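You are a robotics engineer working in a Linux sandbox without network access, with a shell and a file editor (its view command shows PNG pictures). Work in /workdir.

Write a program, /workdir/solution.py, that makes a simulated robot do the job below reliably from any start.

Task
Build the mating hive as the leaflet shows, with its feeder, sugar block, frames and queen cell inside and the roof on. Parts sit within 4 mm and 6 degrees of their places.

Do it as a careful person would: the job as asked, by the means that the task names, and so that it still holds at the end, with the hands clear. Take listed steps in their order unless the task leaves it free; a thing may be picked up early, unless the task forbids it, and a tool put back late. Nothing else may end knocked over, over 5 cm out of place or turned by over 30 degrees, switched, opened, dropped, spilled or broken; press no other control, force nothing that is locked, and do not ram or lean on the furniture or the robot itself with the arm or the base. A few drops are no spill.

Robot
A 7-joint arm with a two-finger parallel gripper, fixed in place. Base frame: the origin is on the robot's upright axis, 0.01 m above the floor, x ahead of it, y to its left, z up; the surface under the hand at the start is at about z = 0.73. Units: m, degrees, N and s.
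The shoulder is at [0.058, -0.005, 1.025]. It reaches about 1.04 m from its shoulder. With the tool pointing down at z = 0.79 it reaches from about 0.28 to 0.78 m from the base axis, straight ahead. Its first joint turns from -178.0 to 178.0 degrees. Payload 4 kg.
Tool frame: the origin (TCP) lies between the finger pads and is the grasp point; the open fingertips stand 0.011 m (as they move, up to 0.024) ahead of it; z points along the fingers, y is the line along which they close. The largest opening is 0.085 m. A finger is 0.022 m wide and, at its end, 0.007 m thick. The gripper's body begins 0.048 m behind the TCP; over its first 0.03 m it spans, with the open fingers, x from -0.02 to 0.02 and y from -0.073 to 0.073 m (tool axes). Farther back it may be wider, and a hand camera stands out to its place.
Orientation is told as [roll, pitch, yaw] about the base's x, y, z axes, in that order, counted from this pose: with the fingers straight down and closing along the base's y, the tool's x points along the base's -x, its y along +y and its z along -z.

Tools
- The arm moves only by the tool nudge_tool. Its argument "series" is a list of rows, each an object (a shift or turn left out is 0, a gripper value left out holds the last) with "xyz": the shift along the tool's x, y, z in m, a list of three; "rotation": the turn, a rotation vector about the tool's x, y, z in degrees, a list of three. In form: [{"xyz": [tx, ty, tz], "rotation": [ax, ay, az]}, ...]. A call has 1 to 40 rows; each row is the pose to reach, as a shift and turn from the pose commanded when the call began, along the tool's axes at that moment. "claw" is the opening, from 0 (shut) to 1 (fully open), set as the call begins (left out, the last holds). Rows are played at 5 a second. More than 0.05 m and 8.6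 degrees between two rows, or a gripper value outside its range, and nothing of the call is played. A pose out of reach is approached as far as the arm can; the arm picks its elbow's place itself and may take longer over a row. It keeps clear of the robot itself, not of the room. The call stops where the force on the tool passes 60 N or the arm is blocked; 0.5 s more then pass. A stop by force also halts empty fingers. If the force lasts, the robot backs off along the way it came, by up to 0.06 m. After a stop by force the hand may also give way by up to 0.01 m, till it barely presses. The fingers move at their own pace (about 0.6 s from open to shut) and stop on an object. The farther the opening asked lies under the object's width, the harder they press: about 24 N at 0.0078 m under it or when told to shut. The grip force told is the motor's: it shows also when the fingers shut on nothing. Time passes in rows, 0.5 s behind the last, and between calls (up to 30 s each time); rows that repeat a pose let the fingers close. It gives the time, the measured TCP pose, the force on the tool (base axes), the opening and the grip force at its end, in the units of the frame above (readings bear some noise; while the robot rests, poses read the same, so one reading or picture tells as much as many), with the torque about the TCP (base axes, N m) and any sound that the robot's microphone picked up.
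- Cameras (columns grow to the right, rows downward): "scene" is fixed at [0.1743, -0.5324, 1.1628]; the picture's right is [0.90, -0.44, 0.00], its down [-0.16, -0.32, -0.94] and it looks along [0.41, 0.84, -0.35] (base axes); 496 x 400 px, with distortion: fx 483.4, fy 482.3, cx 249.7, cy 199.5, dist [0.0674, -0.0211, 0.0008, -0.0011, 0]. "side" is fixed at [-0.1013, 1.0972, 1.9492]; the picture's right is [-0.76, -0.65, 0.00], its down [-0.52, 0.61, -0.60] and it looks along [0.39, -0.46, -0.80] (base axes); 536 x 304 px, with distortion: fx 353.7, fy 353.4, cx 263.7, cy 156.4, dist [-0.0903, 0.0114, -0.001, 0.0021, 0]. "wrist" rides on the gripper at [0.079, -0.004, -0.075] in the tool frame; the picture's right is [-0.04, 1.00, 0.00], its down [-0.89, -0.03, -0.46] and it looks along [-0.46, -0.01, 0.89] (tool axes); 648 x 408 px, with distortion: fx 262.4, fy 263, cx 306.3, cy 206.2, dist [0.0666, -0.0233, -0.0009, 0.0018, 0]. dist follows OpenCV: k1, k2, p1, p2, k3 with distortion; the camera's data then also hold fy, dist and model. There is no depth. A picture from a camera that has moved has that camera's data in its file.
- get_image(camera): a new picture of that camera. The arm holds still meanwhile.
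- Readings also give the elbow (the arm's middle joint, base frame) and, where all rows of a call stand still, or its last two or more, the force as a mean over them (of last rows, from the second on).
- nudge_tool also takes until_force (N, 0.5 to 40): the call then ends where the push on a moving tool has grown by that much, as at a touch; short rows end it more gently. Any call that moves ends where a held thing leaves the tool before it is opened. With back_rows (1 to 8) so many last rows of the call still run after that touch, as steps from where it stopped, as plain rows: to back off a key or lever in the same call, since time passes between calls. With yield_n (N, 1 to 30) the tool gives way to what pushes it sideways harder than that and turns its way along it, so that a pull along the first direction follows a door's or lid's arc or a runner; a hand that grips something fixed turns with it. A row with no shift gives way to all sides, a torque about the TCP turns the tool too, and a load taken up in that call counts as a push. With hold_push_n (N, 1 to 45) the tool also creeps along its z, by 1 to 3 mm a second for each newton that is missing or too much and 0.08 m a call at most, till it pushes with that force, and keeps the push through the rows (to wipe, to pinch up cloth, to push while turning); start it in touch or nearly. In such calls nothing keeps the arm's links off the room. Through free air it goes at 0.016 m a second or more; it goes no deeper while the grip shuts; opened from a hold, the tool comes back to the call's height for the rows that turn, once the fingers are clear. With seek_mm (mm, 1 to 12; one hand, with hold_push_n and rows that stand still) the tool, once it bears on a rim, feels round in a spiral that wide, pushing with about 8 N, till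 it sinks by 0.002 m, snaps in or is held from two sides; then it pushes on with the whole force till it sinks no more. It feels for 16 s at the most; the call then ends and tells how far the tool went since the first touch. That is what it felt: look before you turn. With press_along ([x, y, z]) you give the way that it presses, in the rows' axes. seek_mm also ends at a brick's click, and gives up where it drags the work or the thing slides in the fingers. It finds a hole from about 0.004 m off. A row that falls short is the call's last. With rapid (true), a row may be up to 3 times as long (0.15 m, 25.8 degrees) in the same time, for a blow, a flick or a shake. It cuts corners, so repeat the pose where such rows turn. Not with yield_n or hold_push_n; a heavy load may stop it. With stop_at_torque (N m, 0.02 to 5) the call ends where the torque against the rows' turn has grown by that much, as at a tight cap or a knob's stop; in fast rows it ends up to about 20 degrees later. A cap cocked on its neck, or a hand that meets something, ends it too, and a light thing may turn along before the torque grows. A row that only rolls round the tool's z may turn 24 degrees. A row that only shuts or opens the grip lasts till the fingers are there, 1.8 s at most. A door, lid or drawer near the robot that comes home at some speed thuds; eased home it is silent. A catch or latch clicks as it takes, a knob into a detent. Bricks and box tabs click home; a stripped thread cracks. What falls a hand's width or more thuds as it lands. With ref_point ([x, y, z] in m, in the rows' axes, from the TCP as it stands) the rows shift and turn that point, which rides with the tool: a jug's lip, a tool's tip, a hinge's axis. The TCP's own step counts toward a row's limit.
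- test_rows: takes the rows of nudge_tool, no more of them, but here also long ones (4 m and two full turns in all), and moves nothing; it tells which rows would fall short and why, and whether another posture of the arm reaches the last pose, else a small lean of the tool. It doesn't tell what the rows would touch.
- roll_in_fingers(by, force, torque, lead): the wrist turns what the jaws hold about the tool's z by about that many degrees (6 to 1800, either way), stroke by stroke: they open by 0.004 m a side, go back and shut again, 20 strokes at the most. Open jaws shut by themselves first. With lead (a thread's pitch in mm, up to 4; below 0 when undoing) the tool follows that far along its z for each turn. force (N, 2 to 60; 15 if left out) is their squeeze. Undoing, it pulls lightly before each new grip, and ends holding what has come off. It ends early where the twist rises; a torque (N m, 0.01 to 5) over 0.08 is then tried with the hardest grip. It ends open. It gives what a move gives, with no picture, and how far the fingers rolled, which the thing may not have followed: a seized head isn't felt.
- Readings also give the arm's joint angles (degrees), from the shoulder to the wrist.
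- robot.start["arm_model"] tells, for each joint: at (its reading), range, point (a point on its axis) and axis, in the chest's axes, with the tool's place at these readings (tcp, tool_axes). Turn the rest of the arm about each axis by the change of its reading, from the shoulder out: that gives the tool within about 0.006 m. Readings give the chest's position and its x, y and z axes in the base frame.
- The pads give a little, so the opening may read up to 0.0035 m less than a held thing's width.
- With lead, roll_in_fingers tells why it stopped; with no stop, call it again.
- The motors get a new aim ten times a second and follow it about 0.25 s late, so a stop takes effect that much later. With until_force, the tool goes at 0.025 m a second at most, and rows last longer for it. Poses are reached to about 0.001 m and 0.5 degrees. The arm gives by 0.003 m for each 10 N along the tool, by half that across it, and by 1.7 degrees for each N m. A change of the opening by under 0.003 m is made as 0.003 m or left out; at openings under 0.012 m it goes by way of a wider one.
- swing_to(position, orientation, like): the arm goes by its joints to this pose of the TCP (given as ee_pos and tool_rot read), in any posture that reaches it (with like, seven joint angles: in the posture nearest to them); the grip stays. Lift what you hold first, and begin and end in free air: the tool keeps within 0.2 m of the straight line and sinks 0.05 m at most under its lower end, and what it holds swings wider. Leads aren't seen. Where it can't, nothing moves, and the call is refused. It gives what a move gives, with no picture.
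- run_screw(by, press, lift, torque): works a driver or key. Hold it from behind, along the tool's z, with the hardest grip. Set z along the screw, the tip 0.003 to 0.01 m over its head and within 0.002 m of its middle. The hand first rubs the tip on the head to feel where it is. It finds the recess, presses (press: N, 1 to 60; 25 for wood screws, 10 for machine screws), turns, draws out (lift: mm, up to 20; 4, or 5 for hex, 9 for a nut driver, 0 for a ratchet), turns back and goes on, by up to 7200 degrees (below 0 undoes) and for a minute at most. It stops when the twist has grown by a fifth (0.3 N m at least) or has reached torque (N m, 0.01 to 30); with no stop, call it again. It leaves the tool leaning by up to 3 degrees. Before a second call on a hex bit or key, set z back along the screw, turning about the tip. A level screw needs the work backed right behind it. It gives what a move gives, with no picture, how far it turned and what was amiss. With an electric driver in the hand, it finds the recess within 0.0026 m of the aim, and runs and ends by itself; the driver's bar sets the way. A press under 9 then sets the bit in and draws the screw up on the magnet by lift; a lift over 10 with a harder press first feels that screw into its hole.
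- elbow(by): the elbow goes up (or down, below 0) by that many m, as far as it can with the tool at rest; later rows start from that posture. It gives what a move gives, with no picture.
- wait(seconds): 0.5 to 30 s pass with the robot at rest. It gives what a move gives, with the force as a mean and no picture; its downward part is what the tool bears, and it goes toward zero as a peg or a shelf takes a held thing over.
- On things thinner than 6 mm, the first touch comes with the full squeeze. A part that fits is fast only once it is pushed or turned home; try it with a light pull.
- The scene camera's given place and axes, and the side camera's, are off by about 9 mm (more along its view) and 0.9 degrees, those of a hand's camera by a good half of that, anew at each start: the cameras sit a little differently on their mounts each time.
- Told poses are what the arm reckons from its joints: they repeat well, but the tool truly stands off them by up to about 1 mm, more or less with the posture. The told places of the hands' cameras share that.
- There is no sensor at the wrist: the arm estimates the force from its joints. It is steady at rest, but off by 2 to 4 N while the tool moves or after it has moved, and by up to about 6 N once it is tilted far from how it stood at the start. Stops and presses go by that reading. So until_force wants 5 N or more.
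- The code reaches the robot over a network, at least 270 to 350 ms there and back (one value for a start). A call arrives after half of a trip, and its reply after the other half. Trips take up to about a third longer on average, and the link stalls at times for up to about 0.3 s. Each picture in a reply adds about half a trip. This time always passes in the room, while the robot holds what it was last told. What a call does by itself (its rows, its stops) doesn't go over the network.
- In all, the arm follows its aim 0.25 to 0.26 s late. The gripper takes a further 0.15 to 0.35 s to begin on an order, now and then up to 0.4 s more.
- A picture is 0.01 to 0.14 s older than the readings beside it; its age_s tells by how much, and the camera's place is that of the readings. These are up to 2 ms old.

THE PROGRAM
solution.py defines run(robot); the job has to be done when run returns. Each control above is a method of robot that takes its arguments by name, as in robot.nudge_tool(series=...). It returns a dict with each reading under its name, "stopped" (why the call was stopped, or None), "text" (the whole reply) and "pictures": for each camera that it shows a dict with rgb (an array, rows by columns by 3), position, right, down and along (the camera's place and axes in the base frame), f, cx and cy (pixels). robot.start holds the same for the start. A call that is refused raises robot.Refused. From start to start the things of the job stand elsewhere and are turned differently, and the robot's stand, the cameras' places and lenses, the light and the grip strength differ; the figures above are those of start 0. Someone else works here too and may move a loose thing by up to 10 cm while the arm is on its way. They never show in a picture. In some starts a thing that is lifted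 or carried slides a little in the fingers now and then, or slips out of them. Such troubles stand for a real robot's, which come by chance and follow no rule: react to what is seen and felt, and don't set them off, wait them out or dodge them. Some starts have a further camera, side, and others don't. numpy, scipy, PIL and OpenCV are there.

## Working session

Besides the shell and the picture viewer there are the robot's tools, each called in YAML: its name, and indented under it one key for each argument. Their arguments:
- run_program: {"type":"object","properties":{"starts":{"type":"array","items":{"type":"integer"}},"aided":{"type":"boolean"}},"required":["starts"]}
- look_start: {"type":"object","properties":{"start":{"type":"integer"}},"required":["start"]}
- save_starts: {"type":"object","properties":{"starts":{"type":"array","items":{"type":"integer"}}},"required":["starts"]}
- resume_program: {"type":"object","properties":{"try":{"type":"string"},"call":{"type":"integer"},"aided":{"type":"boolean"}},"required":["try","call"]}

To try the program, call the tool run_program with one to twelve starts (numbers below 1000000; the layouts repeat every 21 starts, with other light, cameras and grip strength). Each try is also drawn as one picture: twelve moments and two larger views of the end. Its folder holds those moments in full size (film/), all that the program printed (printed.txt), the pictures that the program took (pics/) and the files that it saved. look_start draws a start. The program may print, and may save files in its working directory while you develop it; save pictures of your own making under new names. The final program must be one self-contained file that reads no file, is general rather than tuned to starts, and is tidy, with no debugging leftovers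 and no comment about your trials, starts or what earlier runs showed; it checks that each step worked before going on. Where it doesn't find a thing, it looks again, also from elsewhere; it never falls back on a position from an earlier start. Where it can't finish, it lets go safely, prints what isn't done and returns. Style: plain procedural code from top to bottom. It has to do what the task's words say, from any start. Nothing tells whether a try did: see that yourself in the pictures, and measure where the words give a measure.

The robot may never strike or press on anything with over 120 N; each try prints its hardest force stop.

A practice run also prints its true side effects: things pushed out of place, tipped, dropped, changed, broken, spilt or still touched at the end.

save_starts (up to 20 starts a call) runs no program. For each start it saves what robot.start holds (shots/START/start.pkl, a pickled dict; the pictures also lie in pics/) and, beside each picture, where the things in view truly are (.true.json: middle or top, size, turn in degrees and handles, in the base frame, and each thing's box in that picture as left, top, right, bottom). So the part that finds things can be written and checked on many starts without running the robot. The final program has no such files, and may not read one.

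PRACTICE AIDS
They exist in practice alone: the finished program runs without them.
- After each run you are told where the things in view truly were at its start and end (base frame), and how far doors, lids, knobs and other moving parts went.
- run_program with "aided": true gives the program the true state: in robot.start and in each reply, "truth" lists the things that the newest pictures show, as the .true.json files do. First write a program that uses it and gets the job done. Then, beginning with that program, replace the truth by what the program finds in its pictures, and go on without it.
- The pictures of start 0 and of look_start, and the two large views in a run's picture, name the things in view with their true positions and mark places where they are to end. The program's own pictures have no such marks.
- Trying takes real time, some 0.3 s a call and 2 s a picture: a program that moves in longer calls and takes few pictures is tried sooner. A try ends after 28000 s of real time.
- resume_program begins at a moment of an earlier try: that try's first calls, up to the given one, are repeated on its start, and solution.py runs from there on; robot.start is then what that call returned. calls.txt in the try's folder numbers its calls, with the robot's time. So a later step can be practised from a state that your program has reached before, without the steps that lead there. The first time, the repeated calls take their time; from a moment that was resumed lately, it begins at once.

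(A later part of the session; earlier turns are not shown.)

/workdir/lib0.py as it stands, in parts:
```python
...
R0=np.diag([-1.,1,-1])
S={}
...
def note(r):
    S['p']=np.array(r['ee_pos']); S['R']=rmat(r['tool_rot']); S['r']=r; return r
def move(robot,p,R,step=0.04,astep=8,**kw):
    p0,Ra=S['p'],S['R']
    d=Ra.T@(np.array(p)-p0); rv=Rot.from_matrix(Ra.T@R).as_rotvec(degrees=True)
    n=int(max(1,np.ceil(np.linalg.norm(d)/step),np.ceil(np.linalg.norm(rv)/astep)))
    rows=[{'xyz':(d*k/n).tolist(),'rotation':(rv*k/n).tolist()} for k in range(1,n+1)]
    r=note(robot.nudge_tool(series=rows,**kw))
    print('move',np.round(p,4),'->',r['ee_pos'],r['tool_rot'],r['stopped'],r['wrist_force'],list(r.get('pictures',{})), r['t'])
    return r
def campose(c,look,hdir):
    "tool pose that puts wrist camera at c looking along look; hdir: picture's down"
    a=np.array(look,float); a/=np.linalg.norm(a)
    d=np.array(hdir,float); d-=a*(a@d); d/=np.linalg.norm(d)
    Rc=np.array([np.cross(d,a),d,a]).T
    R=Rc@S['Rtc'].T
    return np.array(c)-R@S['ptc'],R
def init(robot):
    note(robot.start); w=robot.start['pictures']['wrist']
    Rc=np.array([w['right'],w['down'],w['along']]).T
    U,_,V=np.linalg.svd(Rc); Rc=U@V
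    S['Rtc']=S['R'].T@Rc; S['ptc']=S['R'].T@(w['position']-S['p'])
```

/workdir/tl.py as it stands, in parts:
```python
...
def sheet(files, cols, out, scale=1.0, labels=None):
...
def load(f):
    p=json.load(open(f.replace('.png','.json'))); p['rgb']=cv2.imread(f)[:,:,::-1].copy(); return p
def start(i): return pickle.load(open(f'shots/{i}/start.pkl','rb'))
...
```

View /workdir/v/a.png

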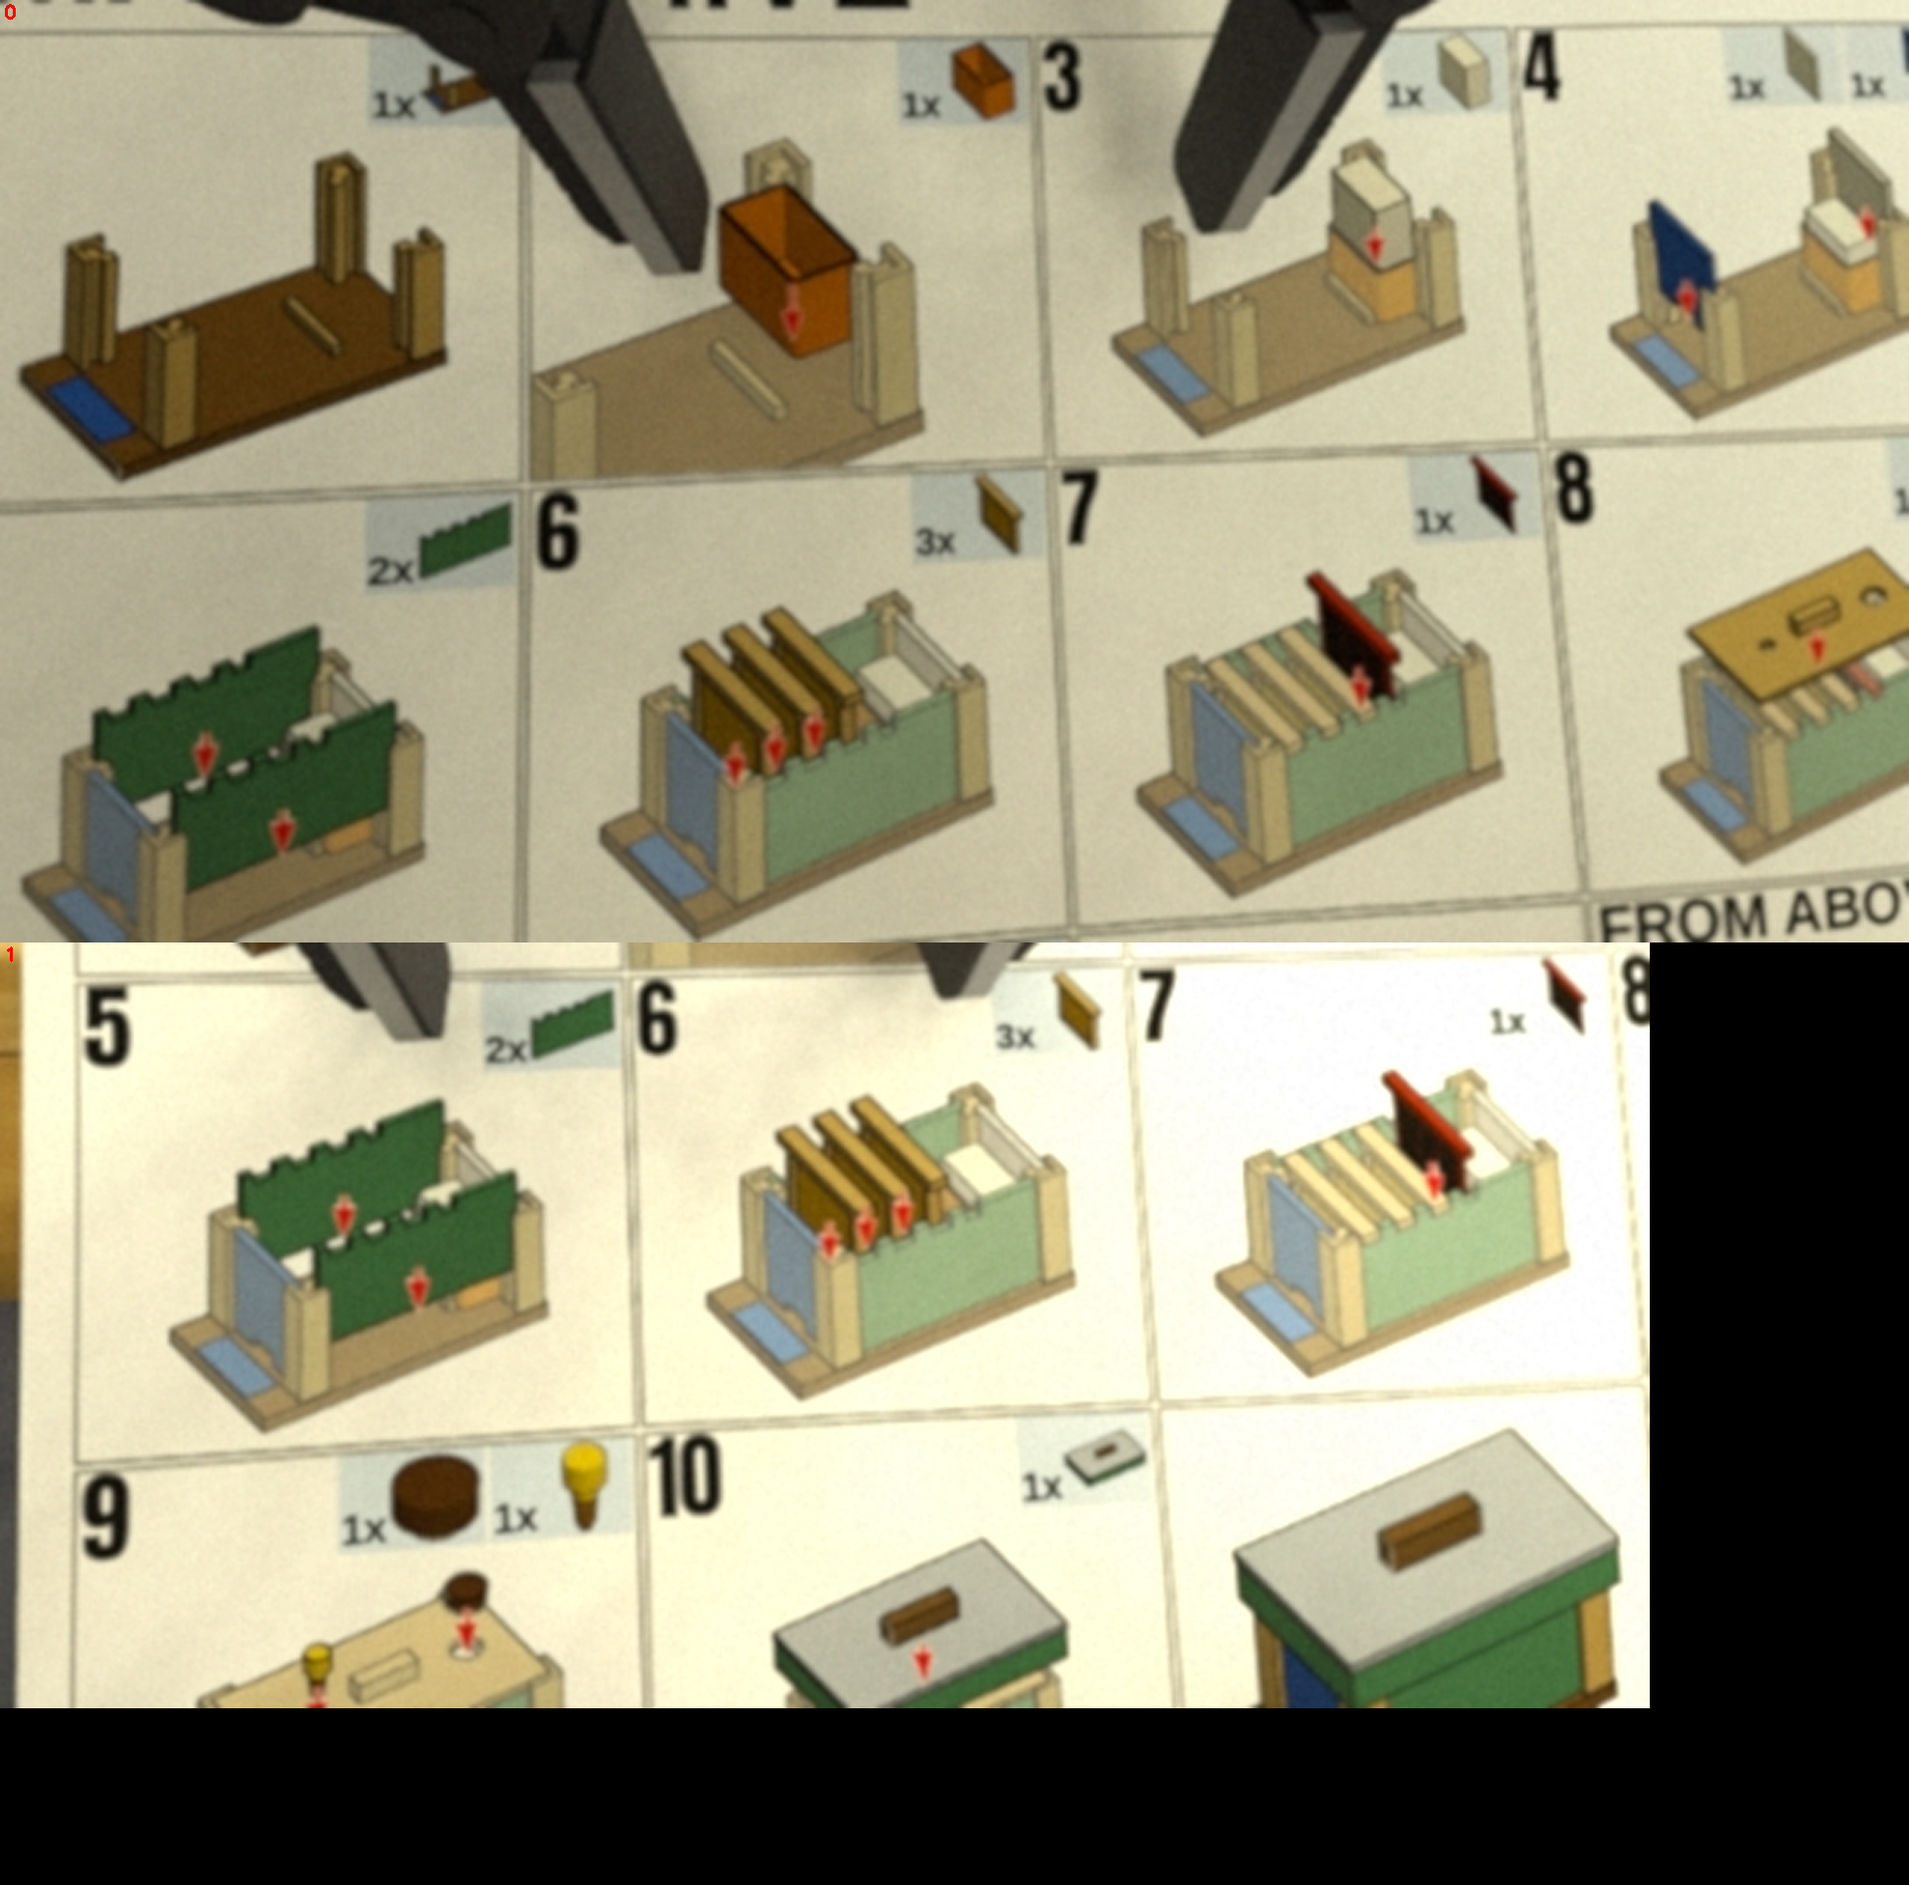

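View /workdir/v/b.png

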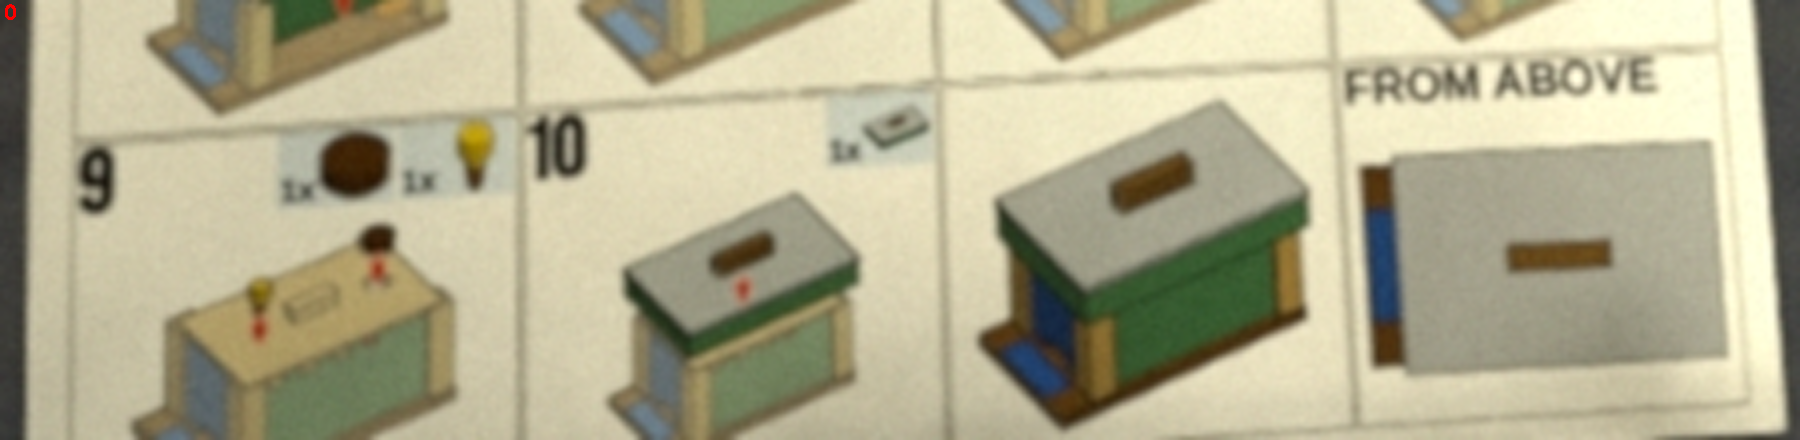

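```bash
cd /workdir; cat > kin.py <<'E'
import numpy as np
from scipy.spatial.transform import Rotation as Rot
def rodr(a,t):
    K=np.array([[0,-a[2],a[1]],[a[2],0,-a[0]],[-a[1],a[0],0]])
    return np.eye(3)+np.sin(t)*K+(1-np.cos(t))*K@K
class Arm:
    def __init__(s,st):
        m=st['arm_model']; s.at=np.radians(m['at']); s.lim=np.radians(m['range'])
        C=np.array(st['chest axes']).T; o=np.array(st['chest position'])
        s.P=np.array(m['point'])@C.T+o; s.A=np.array(m['axis'])@C.T; s.A/=np.linalg.norm(s.A,axis=1)[:,None]
        s.t=C@np.array(m['tcp'])+o; s.R=C@np.array(m['tool_axes']).T
    def fk(s,q):
        R=np.eye(3); t=np.zeros(3); P=[];A=[]
        for i in range(7):
            P.append(R@s.P[i]+t); A.append(R@s.A[i])
            r=rodr(s.A[i],q[i]-s.at[i]); t=t+R@(s.P[i]-r@s.P[i]); R=R@r
        return R@s.t+t,R@s.R,np.array(P),np.array(A)
    def ik(s,p,R,q,it=60):
        q=np.array(q,float)
        for k in range(it):
            t,Rt,P,A=s.fk(q)
            e=np.r_[p-t,0.3*Rot.from_matrix(R@Rt.T).as_rotvec()]
            J=np.r_[np.cross(A,t-P).T,0.3*A.T]
            if np.linalg.norm(e)<2e-4 and k>8: return q
            Ji=J.T@np.linalg.inv(J@J.T+1e-4*np.eye(6))
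            g=np.zeros(7); g[2]=-0.3*q[2] if k<it-20 else 0
            d=Ji@e+(np.eye(7)-Ji@J)@g
            q=np.clip(q+d*min(1,0.4/np.abs(d).max()),s.lim[:,0],s.lim[:,1])
        return None
E
python3 -c "
from tl import *
from kin import *
np.set_printoptions(precision=4,suppress=True,linewidth=150)
for i in (0,6):
    a=Arm(start(i)); t,R,P,A=a.fk(np.zeros(7)); print(t,R,P,A,sep='\n')
for i in range(21):
    s=start(i); w=s['pictures']['wrist']; R=Rot.from_euler('xyz',s['tool_rot'],degrees=True).as_matrix()@np.diag([-1,1,-1])
    print(i,w['rgb'].shape,w['f'],w['cx'],w['cy'],w['dist'],R.T@(w['position']-s['ee_pos']),R.T@w['along'],R.T@w['right'],list(s['pictures']), s['joint angles'][6])
sheet([f'shots/{i}/pics/000_wrist.png' for i in range(1,13)],3,'v/b.png',labels=range(1,13))
"

```

```text
[0.0599 0.0012 2.0694]
[[-1.      0.0004 -0.0001]
 [-0.0004 -1.     -0.0001]
 [-0.0001 -0.0001  1.    ]]
[[ 0.06   -0.0001  0.8963]
 [ 0.0599 -0.0054  1.0247]
 [ 0.06   -0.0118  1.2352]
 [ 0.0599 -0.0055  1.4456]
 [ 0.06    0.0009  1.654 ]
 [ 0.0599  0.0011  1.7599]
 [ 0.0599  0.0012  1.9274]]
[[ 0.      0.      1.    ]
 [-0.0003  1.      0.    ]
 [ 0.      0.     -1.    ]
 [-0.0004  1.     -0.    ]
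 [ 0.0001  0.     -1.    ]
 [-0.0004  1.      0.    ]
 [ 0.0001  0.0001 -1.    ]]
[0.0599 0.0013 2.0695]
[[-1.     -0.0003 -0.0001]
 [ 0.0003 -1.      0.    ]
 [-0.0001  0.      1.    ]]
[[ 0.0601 -0.      0.8964]
 [ 0.06   -0.0054  1.0248]
 [ 0.0601 -0.0117  1.2352]
 [ 0.06   -0.0054  1.4455]
 [ 0.06    0.001   1.654 ]
 [ 0.06    0.0012  1.76  ]
 [ 0.0599  0.0013  1.9275]]
[[ 0.      0.      1.    ]
 [ 0.0001  1.      0.    ]
 [ 0.      0.     -1.    ]
 [ 0.0002  1.      0.    ]
 [ 0.      0.     -1.    ]
 [ 0.0003  1.     -0.    ]
 [ 0.0001 -0.     -1.    ]]
0 (408, 648, 3) 262.4 306.3 206.2 [ 0.0666 -0.0233 -0.0009  0.0018  0.    ] [ 0.0786 -0.003  -0.0754] [-0.4626 -0.0134  0.8865] [-0.0361  0.9993 -0.0037] ['scene', 'wrist', 'side'] 144.1
1 (408, 648, 3) 252.7 318.2 198.8 [ 0.0368  0.0003  0.0009 -0.0015  0.    ] [ 0.0798 -0.0007 -0.0779] [-0.5033 -0.0008  0.8641] [0.0509 0.9982 0.0306] ['scene', 'wrist', 'side'] 145.4
2 (408, 648, 3) 257.9 331.0 208.7 [ 0.0463  0.0003 -0.0005  0.      0.    ] [ 0.0766  0.0051 -0.0788] [-0.4386 -0.0328  0.8981] [0.0257 0.9985 0.0492] ['scene', 'wrist', 'side'] 139.4
3 (408, 648, 3) 254.7 321.5 203.5 [ 0.0272 -0.0003  0.001   0.0001  0.    ] [ 0.0795  0.0061 -0.0816] [-0.37    0.0675  0.9266] [-0.038   0.9954 -0.0877] ['scene', 'wrist', 'side'] 117.1
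4 (408, 648, 3) 212.0 319.7 203.1 [ 0.047   0.0149 -0.0004  0.0002  0.    ] [ 0.0797 -0.0023 -0.0788] [-0.4872 -0.0542  0.8716] [0.0575 0.9939 0.094 ] ['scene', 'wrist', 'side'] -138.2
5 (408, 648, 3) 252.1 327.1 199.2 [ 0.0204  0.0029 -0.0006 -0.0011  0.    ] [ 0.0817  0.0028 -0.0786] [-0.4112  0.0623  0.9094] [ 0.0231  0.998  -0.058 ] ['scene', 'wrist', 'side'] 145.4
6 (408, 648, 3) 214.4 324.6 194.7 [ 0.0384 -0.0097  0.0009 -0.0013  0.    ] [ 0.0854  0.0064 -0.0813] [-0.5025 -0.0467  0.8634] [-0.0918  0.9958  0.0005] ['scene', 'wrist', 'side'] 136.7
7 (408, 648, 3) 266.1 332.8 200.1 [-0.0032 -0.0157  0.0009  0.0003  0.    ] [ 0.0773 -0.002  -0.0808] [-0.4223  0.0229  0.9062] [0.0687 0.9977 0.0068] ['scene', 'wrist', 'side'] 141.0
8 (408, 648, 3) 271.8 339.9 215.8 [ 0.0266 -0.005  -0.0004 -0.0009  0.    ] [ 0.0766 -0.0033 -0.0811] [-0.4843 -0.0004  0.8749] [-0.042   0.9989 -0.0227] ['scene', 'wrist', 'side'] 141.5
9 (408, 648, 3) 230.0 310.2 216.2 [-0.0059  0.0073  0.0008 -0.0009  0.    ] [ 0.0776  0.0023 -0.0785] [-0.4496  0.0619  0.8911] [ 0.0017  0.9976 -0.0685] ['scene', 'wrist', 'side'] 141.4
10 (408, 648, 3) 245.1 312.0 212.3 [ 0.0058 -0.0096  0.      0.0001  0.    ] [ 0.0811  0.006  -0.0795] [-0.3826  0.0301  0.9234] [-0.0332  0.9984 -0.0462] ['scene', 'wrist', 'side'] 132.6
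11 (408, 648, 3) 222.5 330.0 204.8 [ 0.0273  0.0102 -0.0005 -0.0019  0.    ] [ 0.0755 -0.0033 -0.0768] [-0.4065  0.0503  0.9123] [-0.0457  0.9961 -0.0754] ['scene', 'wrist', 'side'] 151.5
12 (408, 648, 3) 222.8 304.6 204.8 [ 0.0648  0.0049 -0.0011 -0.0002  0.    ] [ 0.0813  0.0045 -0.0799] [-0.3692  0.0348  0.9287] [ 0.0237  0.9994 -0.028 ] ['scene', 'wrist', 'side'] 131.0
13 (408, 648, 3) 196.9 337.5 205.3 [ 0.0618 -0.0076 -0.0006 -0.0013  0.    ] [ 0.077   0.0037 -0.0783] [-0.4786  0.068   0.8753] [ 0.0258  0.9976 -0.0633] ['scene', 'wrist', 'side'] 114.3
14 (408, 648, 3) 239.1 343.4 193.0 [ 0.0031  0.0011  0.0006 -0.0004  0.    ] [ 0.0849 -0.0056 -0.0815] [-0.3839  0.0125  0.9233] [0.0784 0.9968 0.0191] ['scene', 'wrist', 'side'] -154.4
15 (408, 648, 3) 241.9 310.5 201.6 [ 0.0687 -0.0289 -0.0006  0.0011  0.    ] [ 0.083  0.005 -0.078] [-0.4066  0.0035  0.9136] [-0.0818  0.9959 -0.0402] ['scene', 'wrist', 'side'] 140.7
16 (408, 648, 3) 244.3 325.2 191.8 [ 0.0261 -0.0091  0.0002  0.0017  0.    ] [ 0.0751 -0.0022 -0.0753] [-0.4871  0.0543  0.8717] [-0.0598  0.9937 -0.0953] ['scene', 'wrist', 'side'] 142.3
17 (408, 648, 3) 222.0 317.8 208.6 [ 0.0033  0.0135  0.0007 -0.0002  0.    ] [ 0.076   0.0031 -0.0793] [-0.3951  0.0195  0.9184] [-0.0222  0.9993 -0.0307] ['scene', 'wrist', 'side'] -139.3
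18 (408, 648, 3) 286.9 335.1 196.1 [-0.0059 -0.0193 -0.0012 -0.0004  0.    ] [ 0.0814 -0.0005 -0.0759] [-0.3792  0.0631  0.9232] [ 0.0001  0.9977 -0.0682] ['scene', 'wrist', 'side'] 132.5
19 (408, 648, 3) 207.6 314.7 202.9 [0.0044 0.0124 0.0003 0.0005 0.    ] [ 0.0797 -0.0029 -0.0759] [-0.3736 -0.0589  0.9258] [-0.1206  0.9926  0.0144] ['scene', 'wrist', 'side'] 140.6
20 (408, 648, 3) 262.9 343.4 210.9 [-0.0027  0.0162  0.0017 -0.0011  0.    ] [ 0.0756  0.0003 -0.0781] [-0.4328 -0.0166  0.9014] [-0.0425  0.9991 -0.002 ] ['scene', 'wrist', 'side'] 145.4
```

View /workdir/v/b.png

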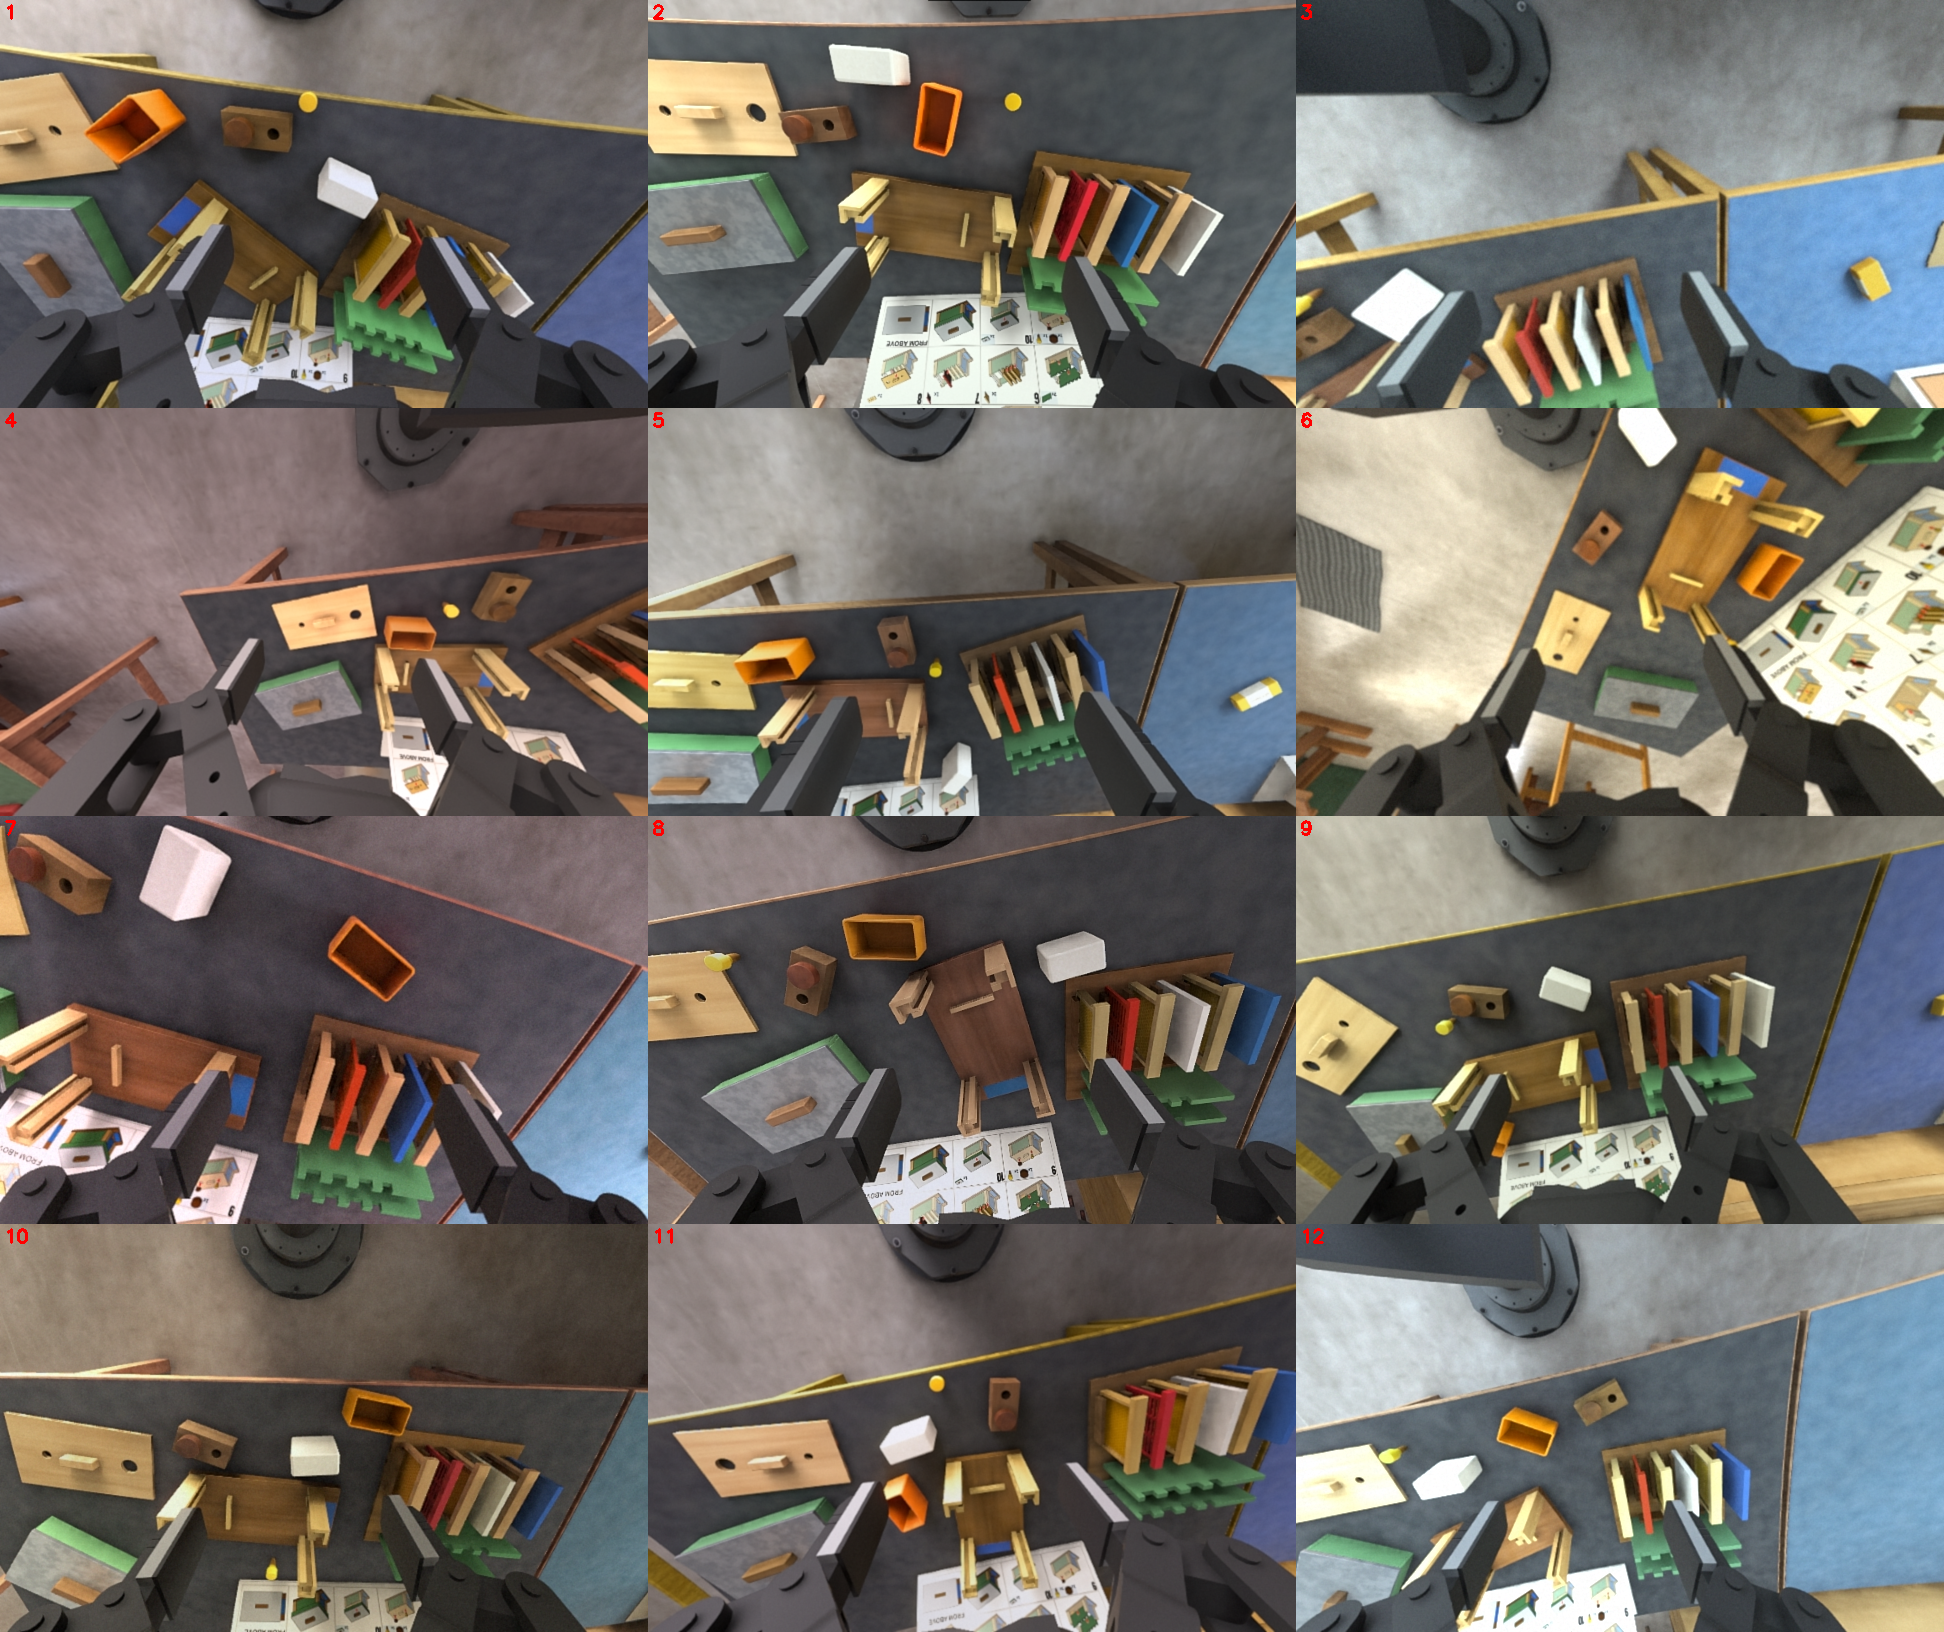

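```bash
cd /workdir; cat >> lib0.py <<'E'
def ikbest(p,R):
    arm=S['arm']; az=np.arctan2(p[1],p[0]-0.06); best=None
    for j7 in (-2.5,-1,1,2.5):
        q=arm.ik(np.array(p),R,[az,0.7,0,1.3,0,1.1,j7])
        if q is None: continue
        m=np.minimum(q-arm.lim[:,0],arm.lim[:,1]-q).min()
        if m<0.06: continue
        c=abs(q[2])+abs(q[4])*0.3
        if best is None or c<best[0]: best=(c,q)
    return None if best is None else best[1]
def rpy(R): return Rot.from_matrix(R@R0).as_euler('xyz',degrees=True).tolist()
def swing(robot,p,R):
    q=ikbest(p,R)
    if q is None: print('no ik',p); return False
    try: r=note(robot.swing_to(position=list(map(float,p)),orientation=rpy(R),like=np.degrees(q).tolist()))
    except robot.Refused as e: print('refused',e); return False
    print('swing',np.round(p,4),np.round(rpy(R),1),np.round(np.degrees(q)),'->',r['ee_pos'],r['tool_rot'],r['joint angles'],r['stopped'],r['t'])
    return True
def viewpose(T,d,az,el,up=12):
    "camera at distance d from T, at azimuth az, el degrees from vertical; target 'up' degrees above the picture's middle"
    az,el,up=np.radians([az,el,up]); h=np.array([np.cos(az),np.sin(az),0]); z=np.array([0,0,1.])
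    c=np.array(T)+d*(h*np.sin(el)+z*np.cos(el)); e=el+up
    return campose(c,-(h*np.sin(e)+z*np.cos(e)),-h*np.cos(e)+z*np.sin(e))
E
cat kin.py lib0.py > solution.py; cat >> solution.py <<'E'
def run(robot):
    init(robot); S['arm']=Arm(robot.start)
    T={}
    for t in robot.start['truth']: T.setdefault(t['name'],t)
    zt=T['hive floor']['foot_top_z'][0]
    log=[]
    def shot(name,P,d,az,el):
        p,R=viewpose(P,d,az,el)
        while p[2]<zt+0.17: d+=0.01; p,R=viewpose(P,d,az,el)
        if ikbest(p,R) is None: print('skip',name,az,el); return
        if S['p'][2]<zt+0.24: move(robot,S['p']+[0,0,0.06],S['R'])
        if not swing(robot,p+[0,0,0.06],R) : return
        move(robot,p,R)
        r=robot.get_image(camera='wrist'); w=r['pictures']['wrist']
        log.append(dict(name=name,w=w,p=S['p'],R=S['R'],truth=r['truth'],q=S['r']['joint angles']))
    f=np.array(T['hive floor']['centre']); y=np.radians(T['hive floor']['yaw']); u=np.array([np.cos(y),np.sin(y),0]); v=np.array([-u[1],u[0],0])
    for az,el in ((165,25),(90,25),(0,15),(-90,25),(-150,45)): shot('floor',f,0.24,az,el)
    for a,b in ((0.115,0.06),(0.115,-0.06),(-0.085,0.06),(-0.085,-0.06)):
        P=f+a*u+b*v; P[2]=zt+0.12
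        shot('post',P,0.12,150,0)
        shot('post',P,0.12,np.degrees(np.arctan2(*(f-P)[[1,0]])),15)
    s=np.mean([t['centre'] for t in robot.start['truth'] if t['name'] in('comb frame','notched hive wall')],0)
    for az,el in ((-170,25),(100,35),(10,15),(-80,35),(-130,40),(150,45)): shot('stand',s,0.24,az,el)
    for n in ('hive feeder','sugar block','queen cell','feed hole bung','inner cover','hive roof'):
        for az,el in ((140,45),(30,10),(-100,35)): shot(n,T[n]['centre'],0.2,az,el)
    pickle.dump(log,open('log.pkl','wb'))
E
```

```text
(no output)
```

run_program:
  starts: [8]
  aided: true

```text
start 8: the program ran to its end; ended at 353 s after 131 calls; force stops 0; side effects: none; picture: runs/005_start8/film.png
truly, at the start (base frame, m): hive floor middle [0.561, 0.195, 0.801], turned -163.0 degrees; notched hive wall middle [0.643, 0.463, 0.798], turned 96.0 degrees; notched hive wall middle [0.688, 0.467, 0.798], turned 96.0 degrees; entrance wall middle [0.524, 0.55, 0.798], turned 97.0 degrees; end wall middle [0.532, 0.471, 0.798], turned -84.0 degrees; comb frame middle [0.528, 0.511, 0.791], turned 96.0 degrees; comb frame middle [0.536, 0.431, 0.791], turned -84.0 degrees; comb frame middle [0.545, 0.352, 0.791], turned 96.0 degrees; queen excluder middle [0.54, 0.391, 0.791], turned 96.0 degrees; hive feeder middle [0.397, 0.075, 0.769], turned -3.0 degrees; sugar block middle [0.432, 0.314, 0.776], turned -166.0 degrees; inner cover middle [0.482, -0.286, 0.751], turned -87.0 degrees; queen cell middle [0.421, -0.15, 0.761], turned -37.0 degrees; feed hole bung middle [0.442, -0.044, 0.778], turned -93.0 degrees; hive roof middle [0.671, -0.14, 0.772], turned -69.0 degrees; plug block middle [0.458, -0.053, 0.757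], turned 152.0 degrees
truly, at the end (base frame, m): hive floor middle [0.561, 0.195, 0.801], turned -163.0 degrees; notched hive wall middle [0.643, 0.463, 0.798], turned 96.0 degrees; notched hive wall middle [0.688, 0.467, 0.798], turned 96.0 degrees; entrance wall middle [0.524, 0.55, 0.798], turned 97.0 degrees; end wall middle [0.532, 0.471, 0.798], turned -84.0 degrees; comb frame middle [0.528, 0.511, 0.791], turned 96.0 degrees; comb frame middle [0.536, 0.431, 0.791], turned -84.0 degrees; comb frame middle [0.545, 0.352, 0.791], turned 96.0 degrees; queen excluder middle [0.54, 0.391, 0.791], turned 96.0 degrees; hive feeder middle [0.397, 0.075, 0.769], turned -3.0 degrees; sugar block middle [0.432, 0.314, 0.776], turned -166.0 degrees; inner cover middle [0.482, -0.286, 0.751], turned -87.0 degrees; queen cell middle [0.421, -0.15, 0.761], turned -37.0 degrees; feed hole bung middle [0.442, -0.044, 0.778], turned -93.0 degrees; hive roof middle [0.671, -0.14, 0.772], turned -69.0 degrees; plug block middle [0.458, -0.053, 0.757], turned 152.0 degrees
move [ 0.4318 -0.0773  0.9726] -> [0.4316, -0.0771, 0.9733] [-2.1, -17.9, 82.2] None [0.5, 1.6, -1.5] [] 289.8
swing [ 0.4142 -0.2231  0.9732] [ -2.6 -28.  -37.3] [-27.   4.  -0. 125.  18.  25. 155.] -> [0.4143, -0.2232, 0.9731] [-2.2, -27.9, -37.7] [-31.6, 4.6, -4.7, 124.4, 18.2, 24.9, 153.9] None 301.7
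move [ 0.4142 -0.2231  0.9132] -> [0.4134, -0.2233, 0.913] [-3.0, -28.0, -36.9] None [-0.5, -1.1, -0.3] [] 302.9
move [ 0.4134 -0.2233  0.973 ] -> [0.4142, -0.2225, 0.9736] [-3.0, -28.1, -36.9] None [1.2, 0.6, 0.1] [] 304.9
swing [ 0.4662 -0.3005  0.9772] [  -1.     7.  -147.6] [-42.  29.  -2.  81.  -7.  69.  75.] -> [0.4663, -0.3, 0.9766] [-0.8, 6.8, -147.4] [-41.0, 28.8, -0.4, 81.6, -7.0, 68.6, 75.7] None 309.9
move [ 0.4662 -0.3005  0.9172] -> [0.4659, -0.3002, 0.9179] [-1.3, 7.1, -147.9] None [2.5, -1.8, 0.0] [] 311.1
move [ 0.4659 -0.3002  0.9779] -> [0.466, -0.3006, 0.9781] [-1.2, 7.0, -147.9] None [-2.0, -0.8, -0.5] [] 313.1
swing [ 0.4685 -0.3357  0.9704] [ -2.1 -18.   82.5] [-49.  40.  -1.  64. -14.  86. -48.] -> [0.4682, -0.3356, 0.9706] [-1.9, -18.0, 82.4] [-47.9, 40.4, 0.6, 64.4, -15.2, 85.9, -46.9] None 320.2
move [ 0.4685 -0.3357  0.9104] -> [0.4691, -0.3357, 0.9105] [-2.1, -18.0, 82.6] None [1.3, -1.0, 0.8] [] 321.5
move [ 0.4691 -0.3357  0.9705] -> [0.4683, -0.3359, 0.9703] [-2.1, -17.8, 82.5] None [0.0, -2.0, -0.3] [] 323.3
swing [ 0.6195 -0.0907  0.973 ] [ -2.6 -28.  -37.3] [  4.  25.   4.  95.  26.  42. 125.] -> [0.6195, -0.0913, 0.9734] [-2.2, -27.9, -37.7] [1.9, 25.4, 1.8, 94.8, 27.3, 41.9, 123.7] None 333.0
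move [ 0.6195 -0.0907  0.913 ] -> [0.6194, -0.0905, 0.9131] [-2.8, -28.2, -37.0] None [-1.1, 0.2, 1.1] [] 334.2
move [ 0.6194 -0.0905  0.9731] -> [0.6194, -0.091, 0.9733] [-2.9, -28.0, -36.9] None [-2.2, -0.4, -1.1] [] 336.1
swing [ 0.6522 -0.1562  0.9785] [  -1.     7.  -147.6] [-18.  42.   0.  57.  -6.  77.  52.] -> [0.6516, -0.1562, 0.978] [-0.9, 6.9, -147.8] [-17.4, 41.8, 1.0, 57.9, -6.8, 76.6, 51.8] None 340.9
move [ 0.6522 -0.1562  0.9185] -> [0.6529, -0.1556, 0.9188] [-1.2, 7.1, -147.2] None [-0.8, -1.0, 1.2] [] 342.1
move [ 0.6529 -0.1556  0.9788] -> [0.6528, -0.156, 0.9789] [-1.1, 7.0, -147.3] None [-0.1, 0.0, 0.4] [] 343.9
swing [ 0.6595 -0.1784  0.9751] [ -2.1 -18.   82.5] [-25.  50.  -0.  44. -18.  89. -72.] -> [0.659, -0.1785, 0.975] [-2.2, -17.9, 82.6] [-24.9, 50.0, 1.3, 44.7, -18.6, 89.0, -71.1] None 351.1
move [ 0.6595 -0.1784  0.9151] -> [0.6603, -0.1781, 0.9145] [-2.2, -18.0, 82.7] None [0.0, -0.7, -0.8] [] 352.4
```

```bash
cd /workdir; ls runs/*8/
```

```text
calls.txt
film
film.png
log.pkl
pics
printed.txt
solution.py
```

```bash
cd /workdir; grep -E "skip|refus|no ik" runs/005_start8/printed.txt; python3 -c "
from tl import *
L=pickle.load(open('runs/005_start8/log.pkl','rb'))
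print(len(L),[l['name'] for l in L])
im=[l['w']['rgb'][:,:,::-1].copy() for l in L]
sheet(im[:12],3,'v/a.png')
sheet(im[12:24],3,'v/b.png',labels=range(12,24))
sheet(im[24:],3,'v/c.png',labels=range(24,40))
"
```

```text
skip post 150 0
skip post 150 0
skip stand 100 35
skip queen cell 140 45
33 ['floor', 'floor', 'floor', 'floor', 'floor', 'post', 'post', 'post', 'post', 'post', 'post', 'stand', 'stand', 'stand', 'stand', 'stand', 'hive feeder', 'hive feeder', 'hive feeder', 'sugar block', 'sugar block', 'sugar block', 'queen cell', 'queen cell', 'feed hole bung', 'feed hole bung', 'feed hole bung', 'inner cover', 'inner cover', 'inner cover', 'hive roof', 'hive roof', 'hive roof']
```

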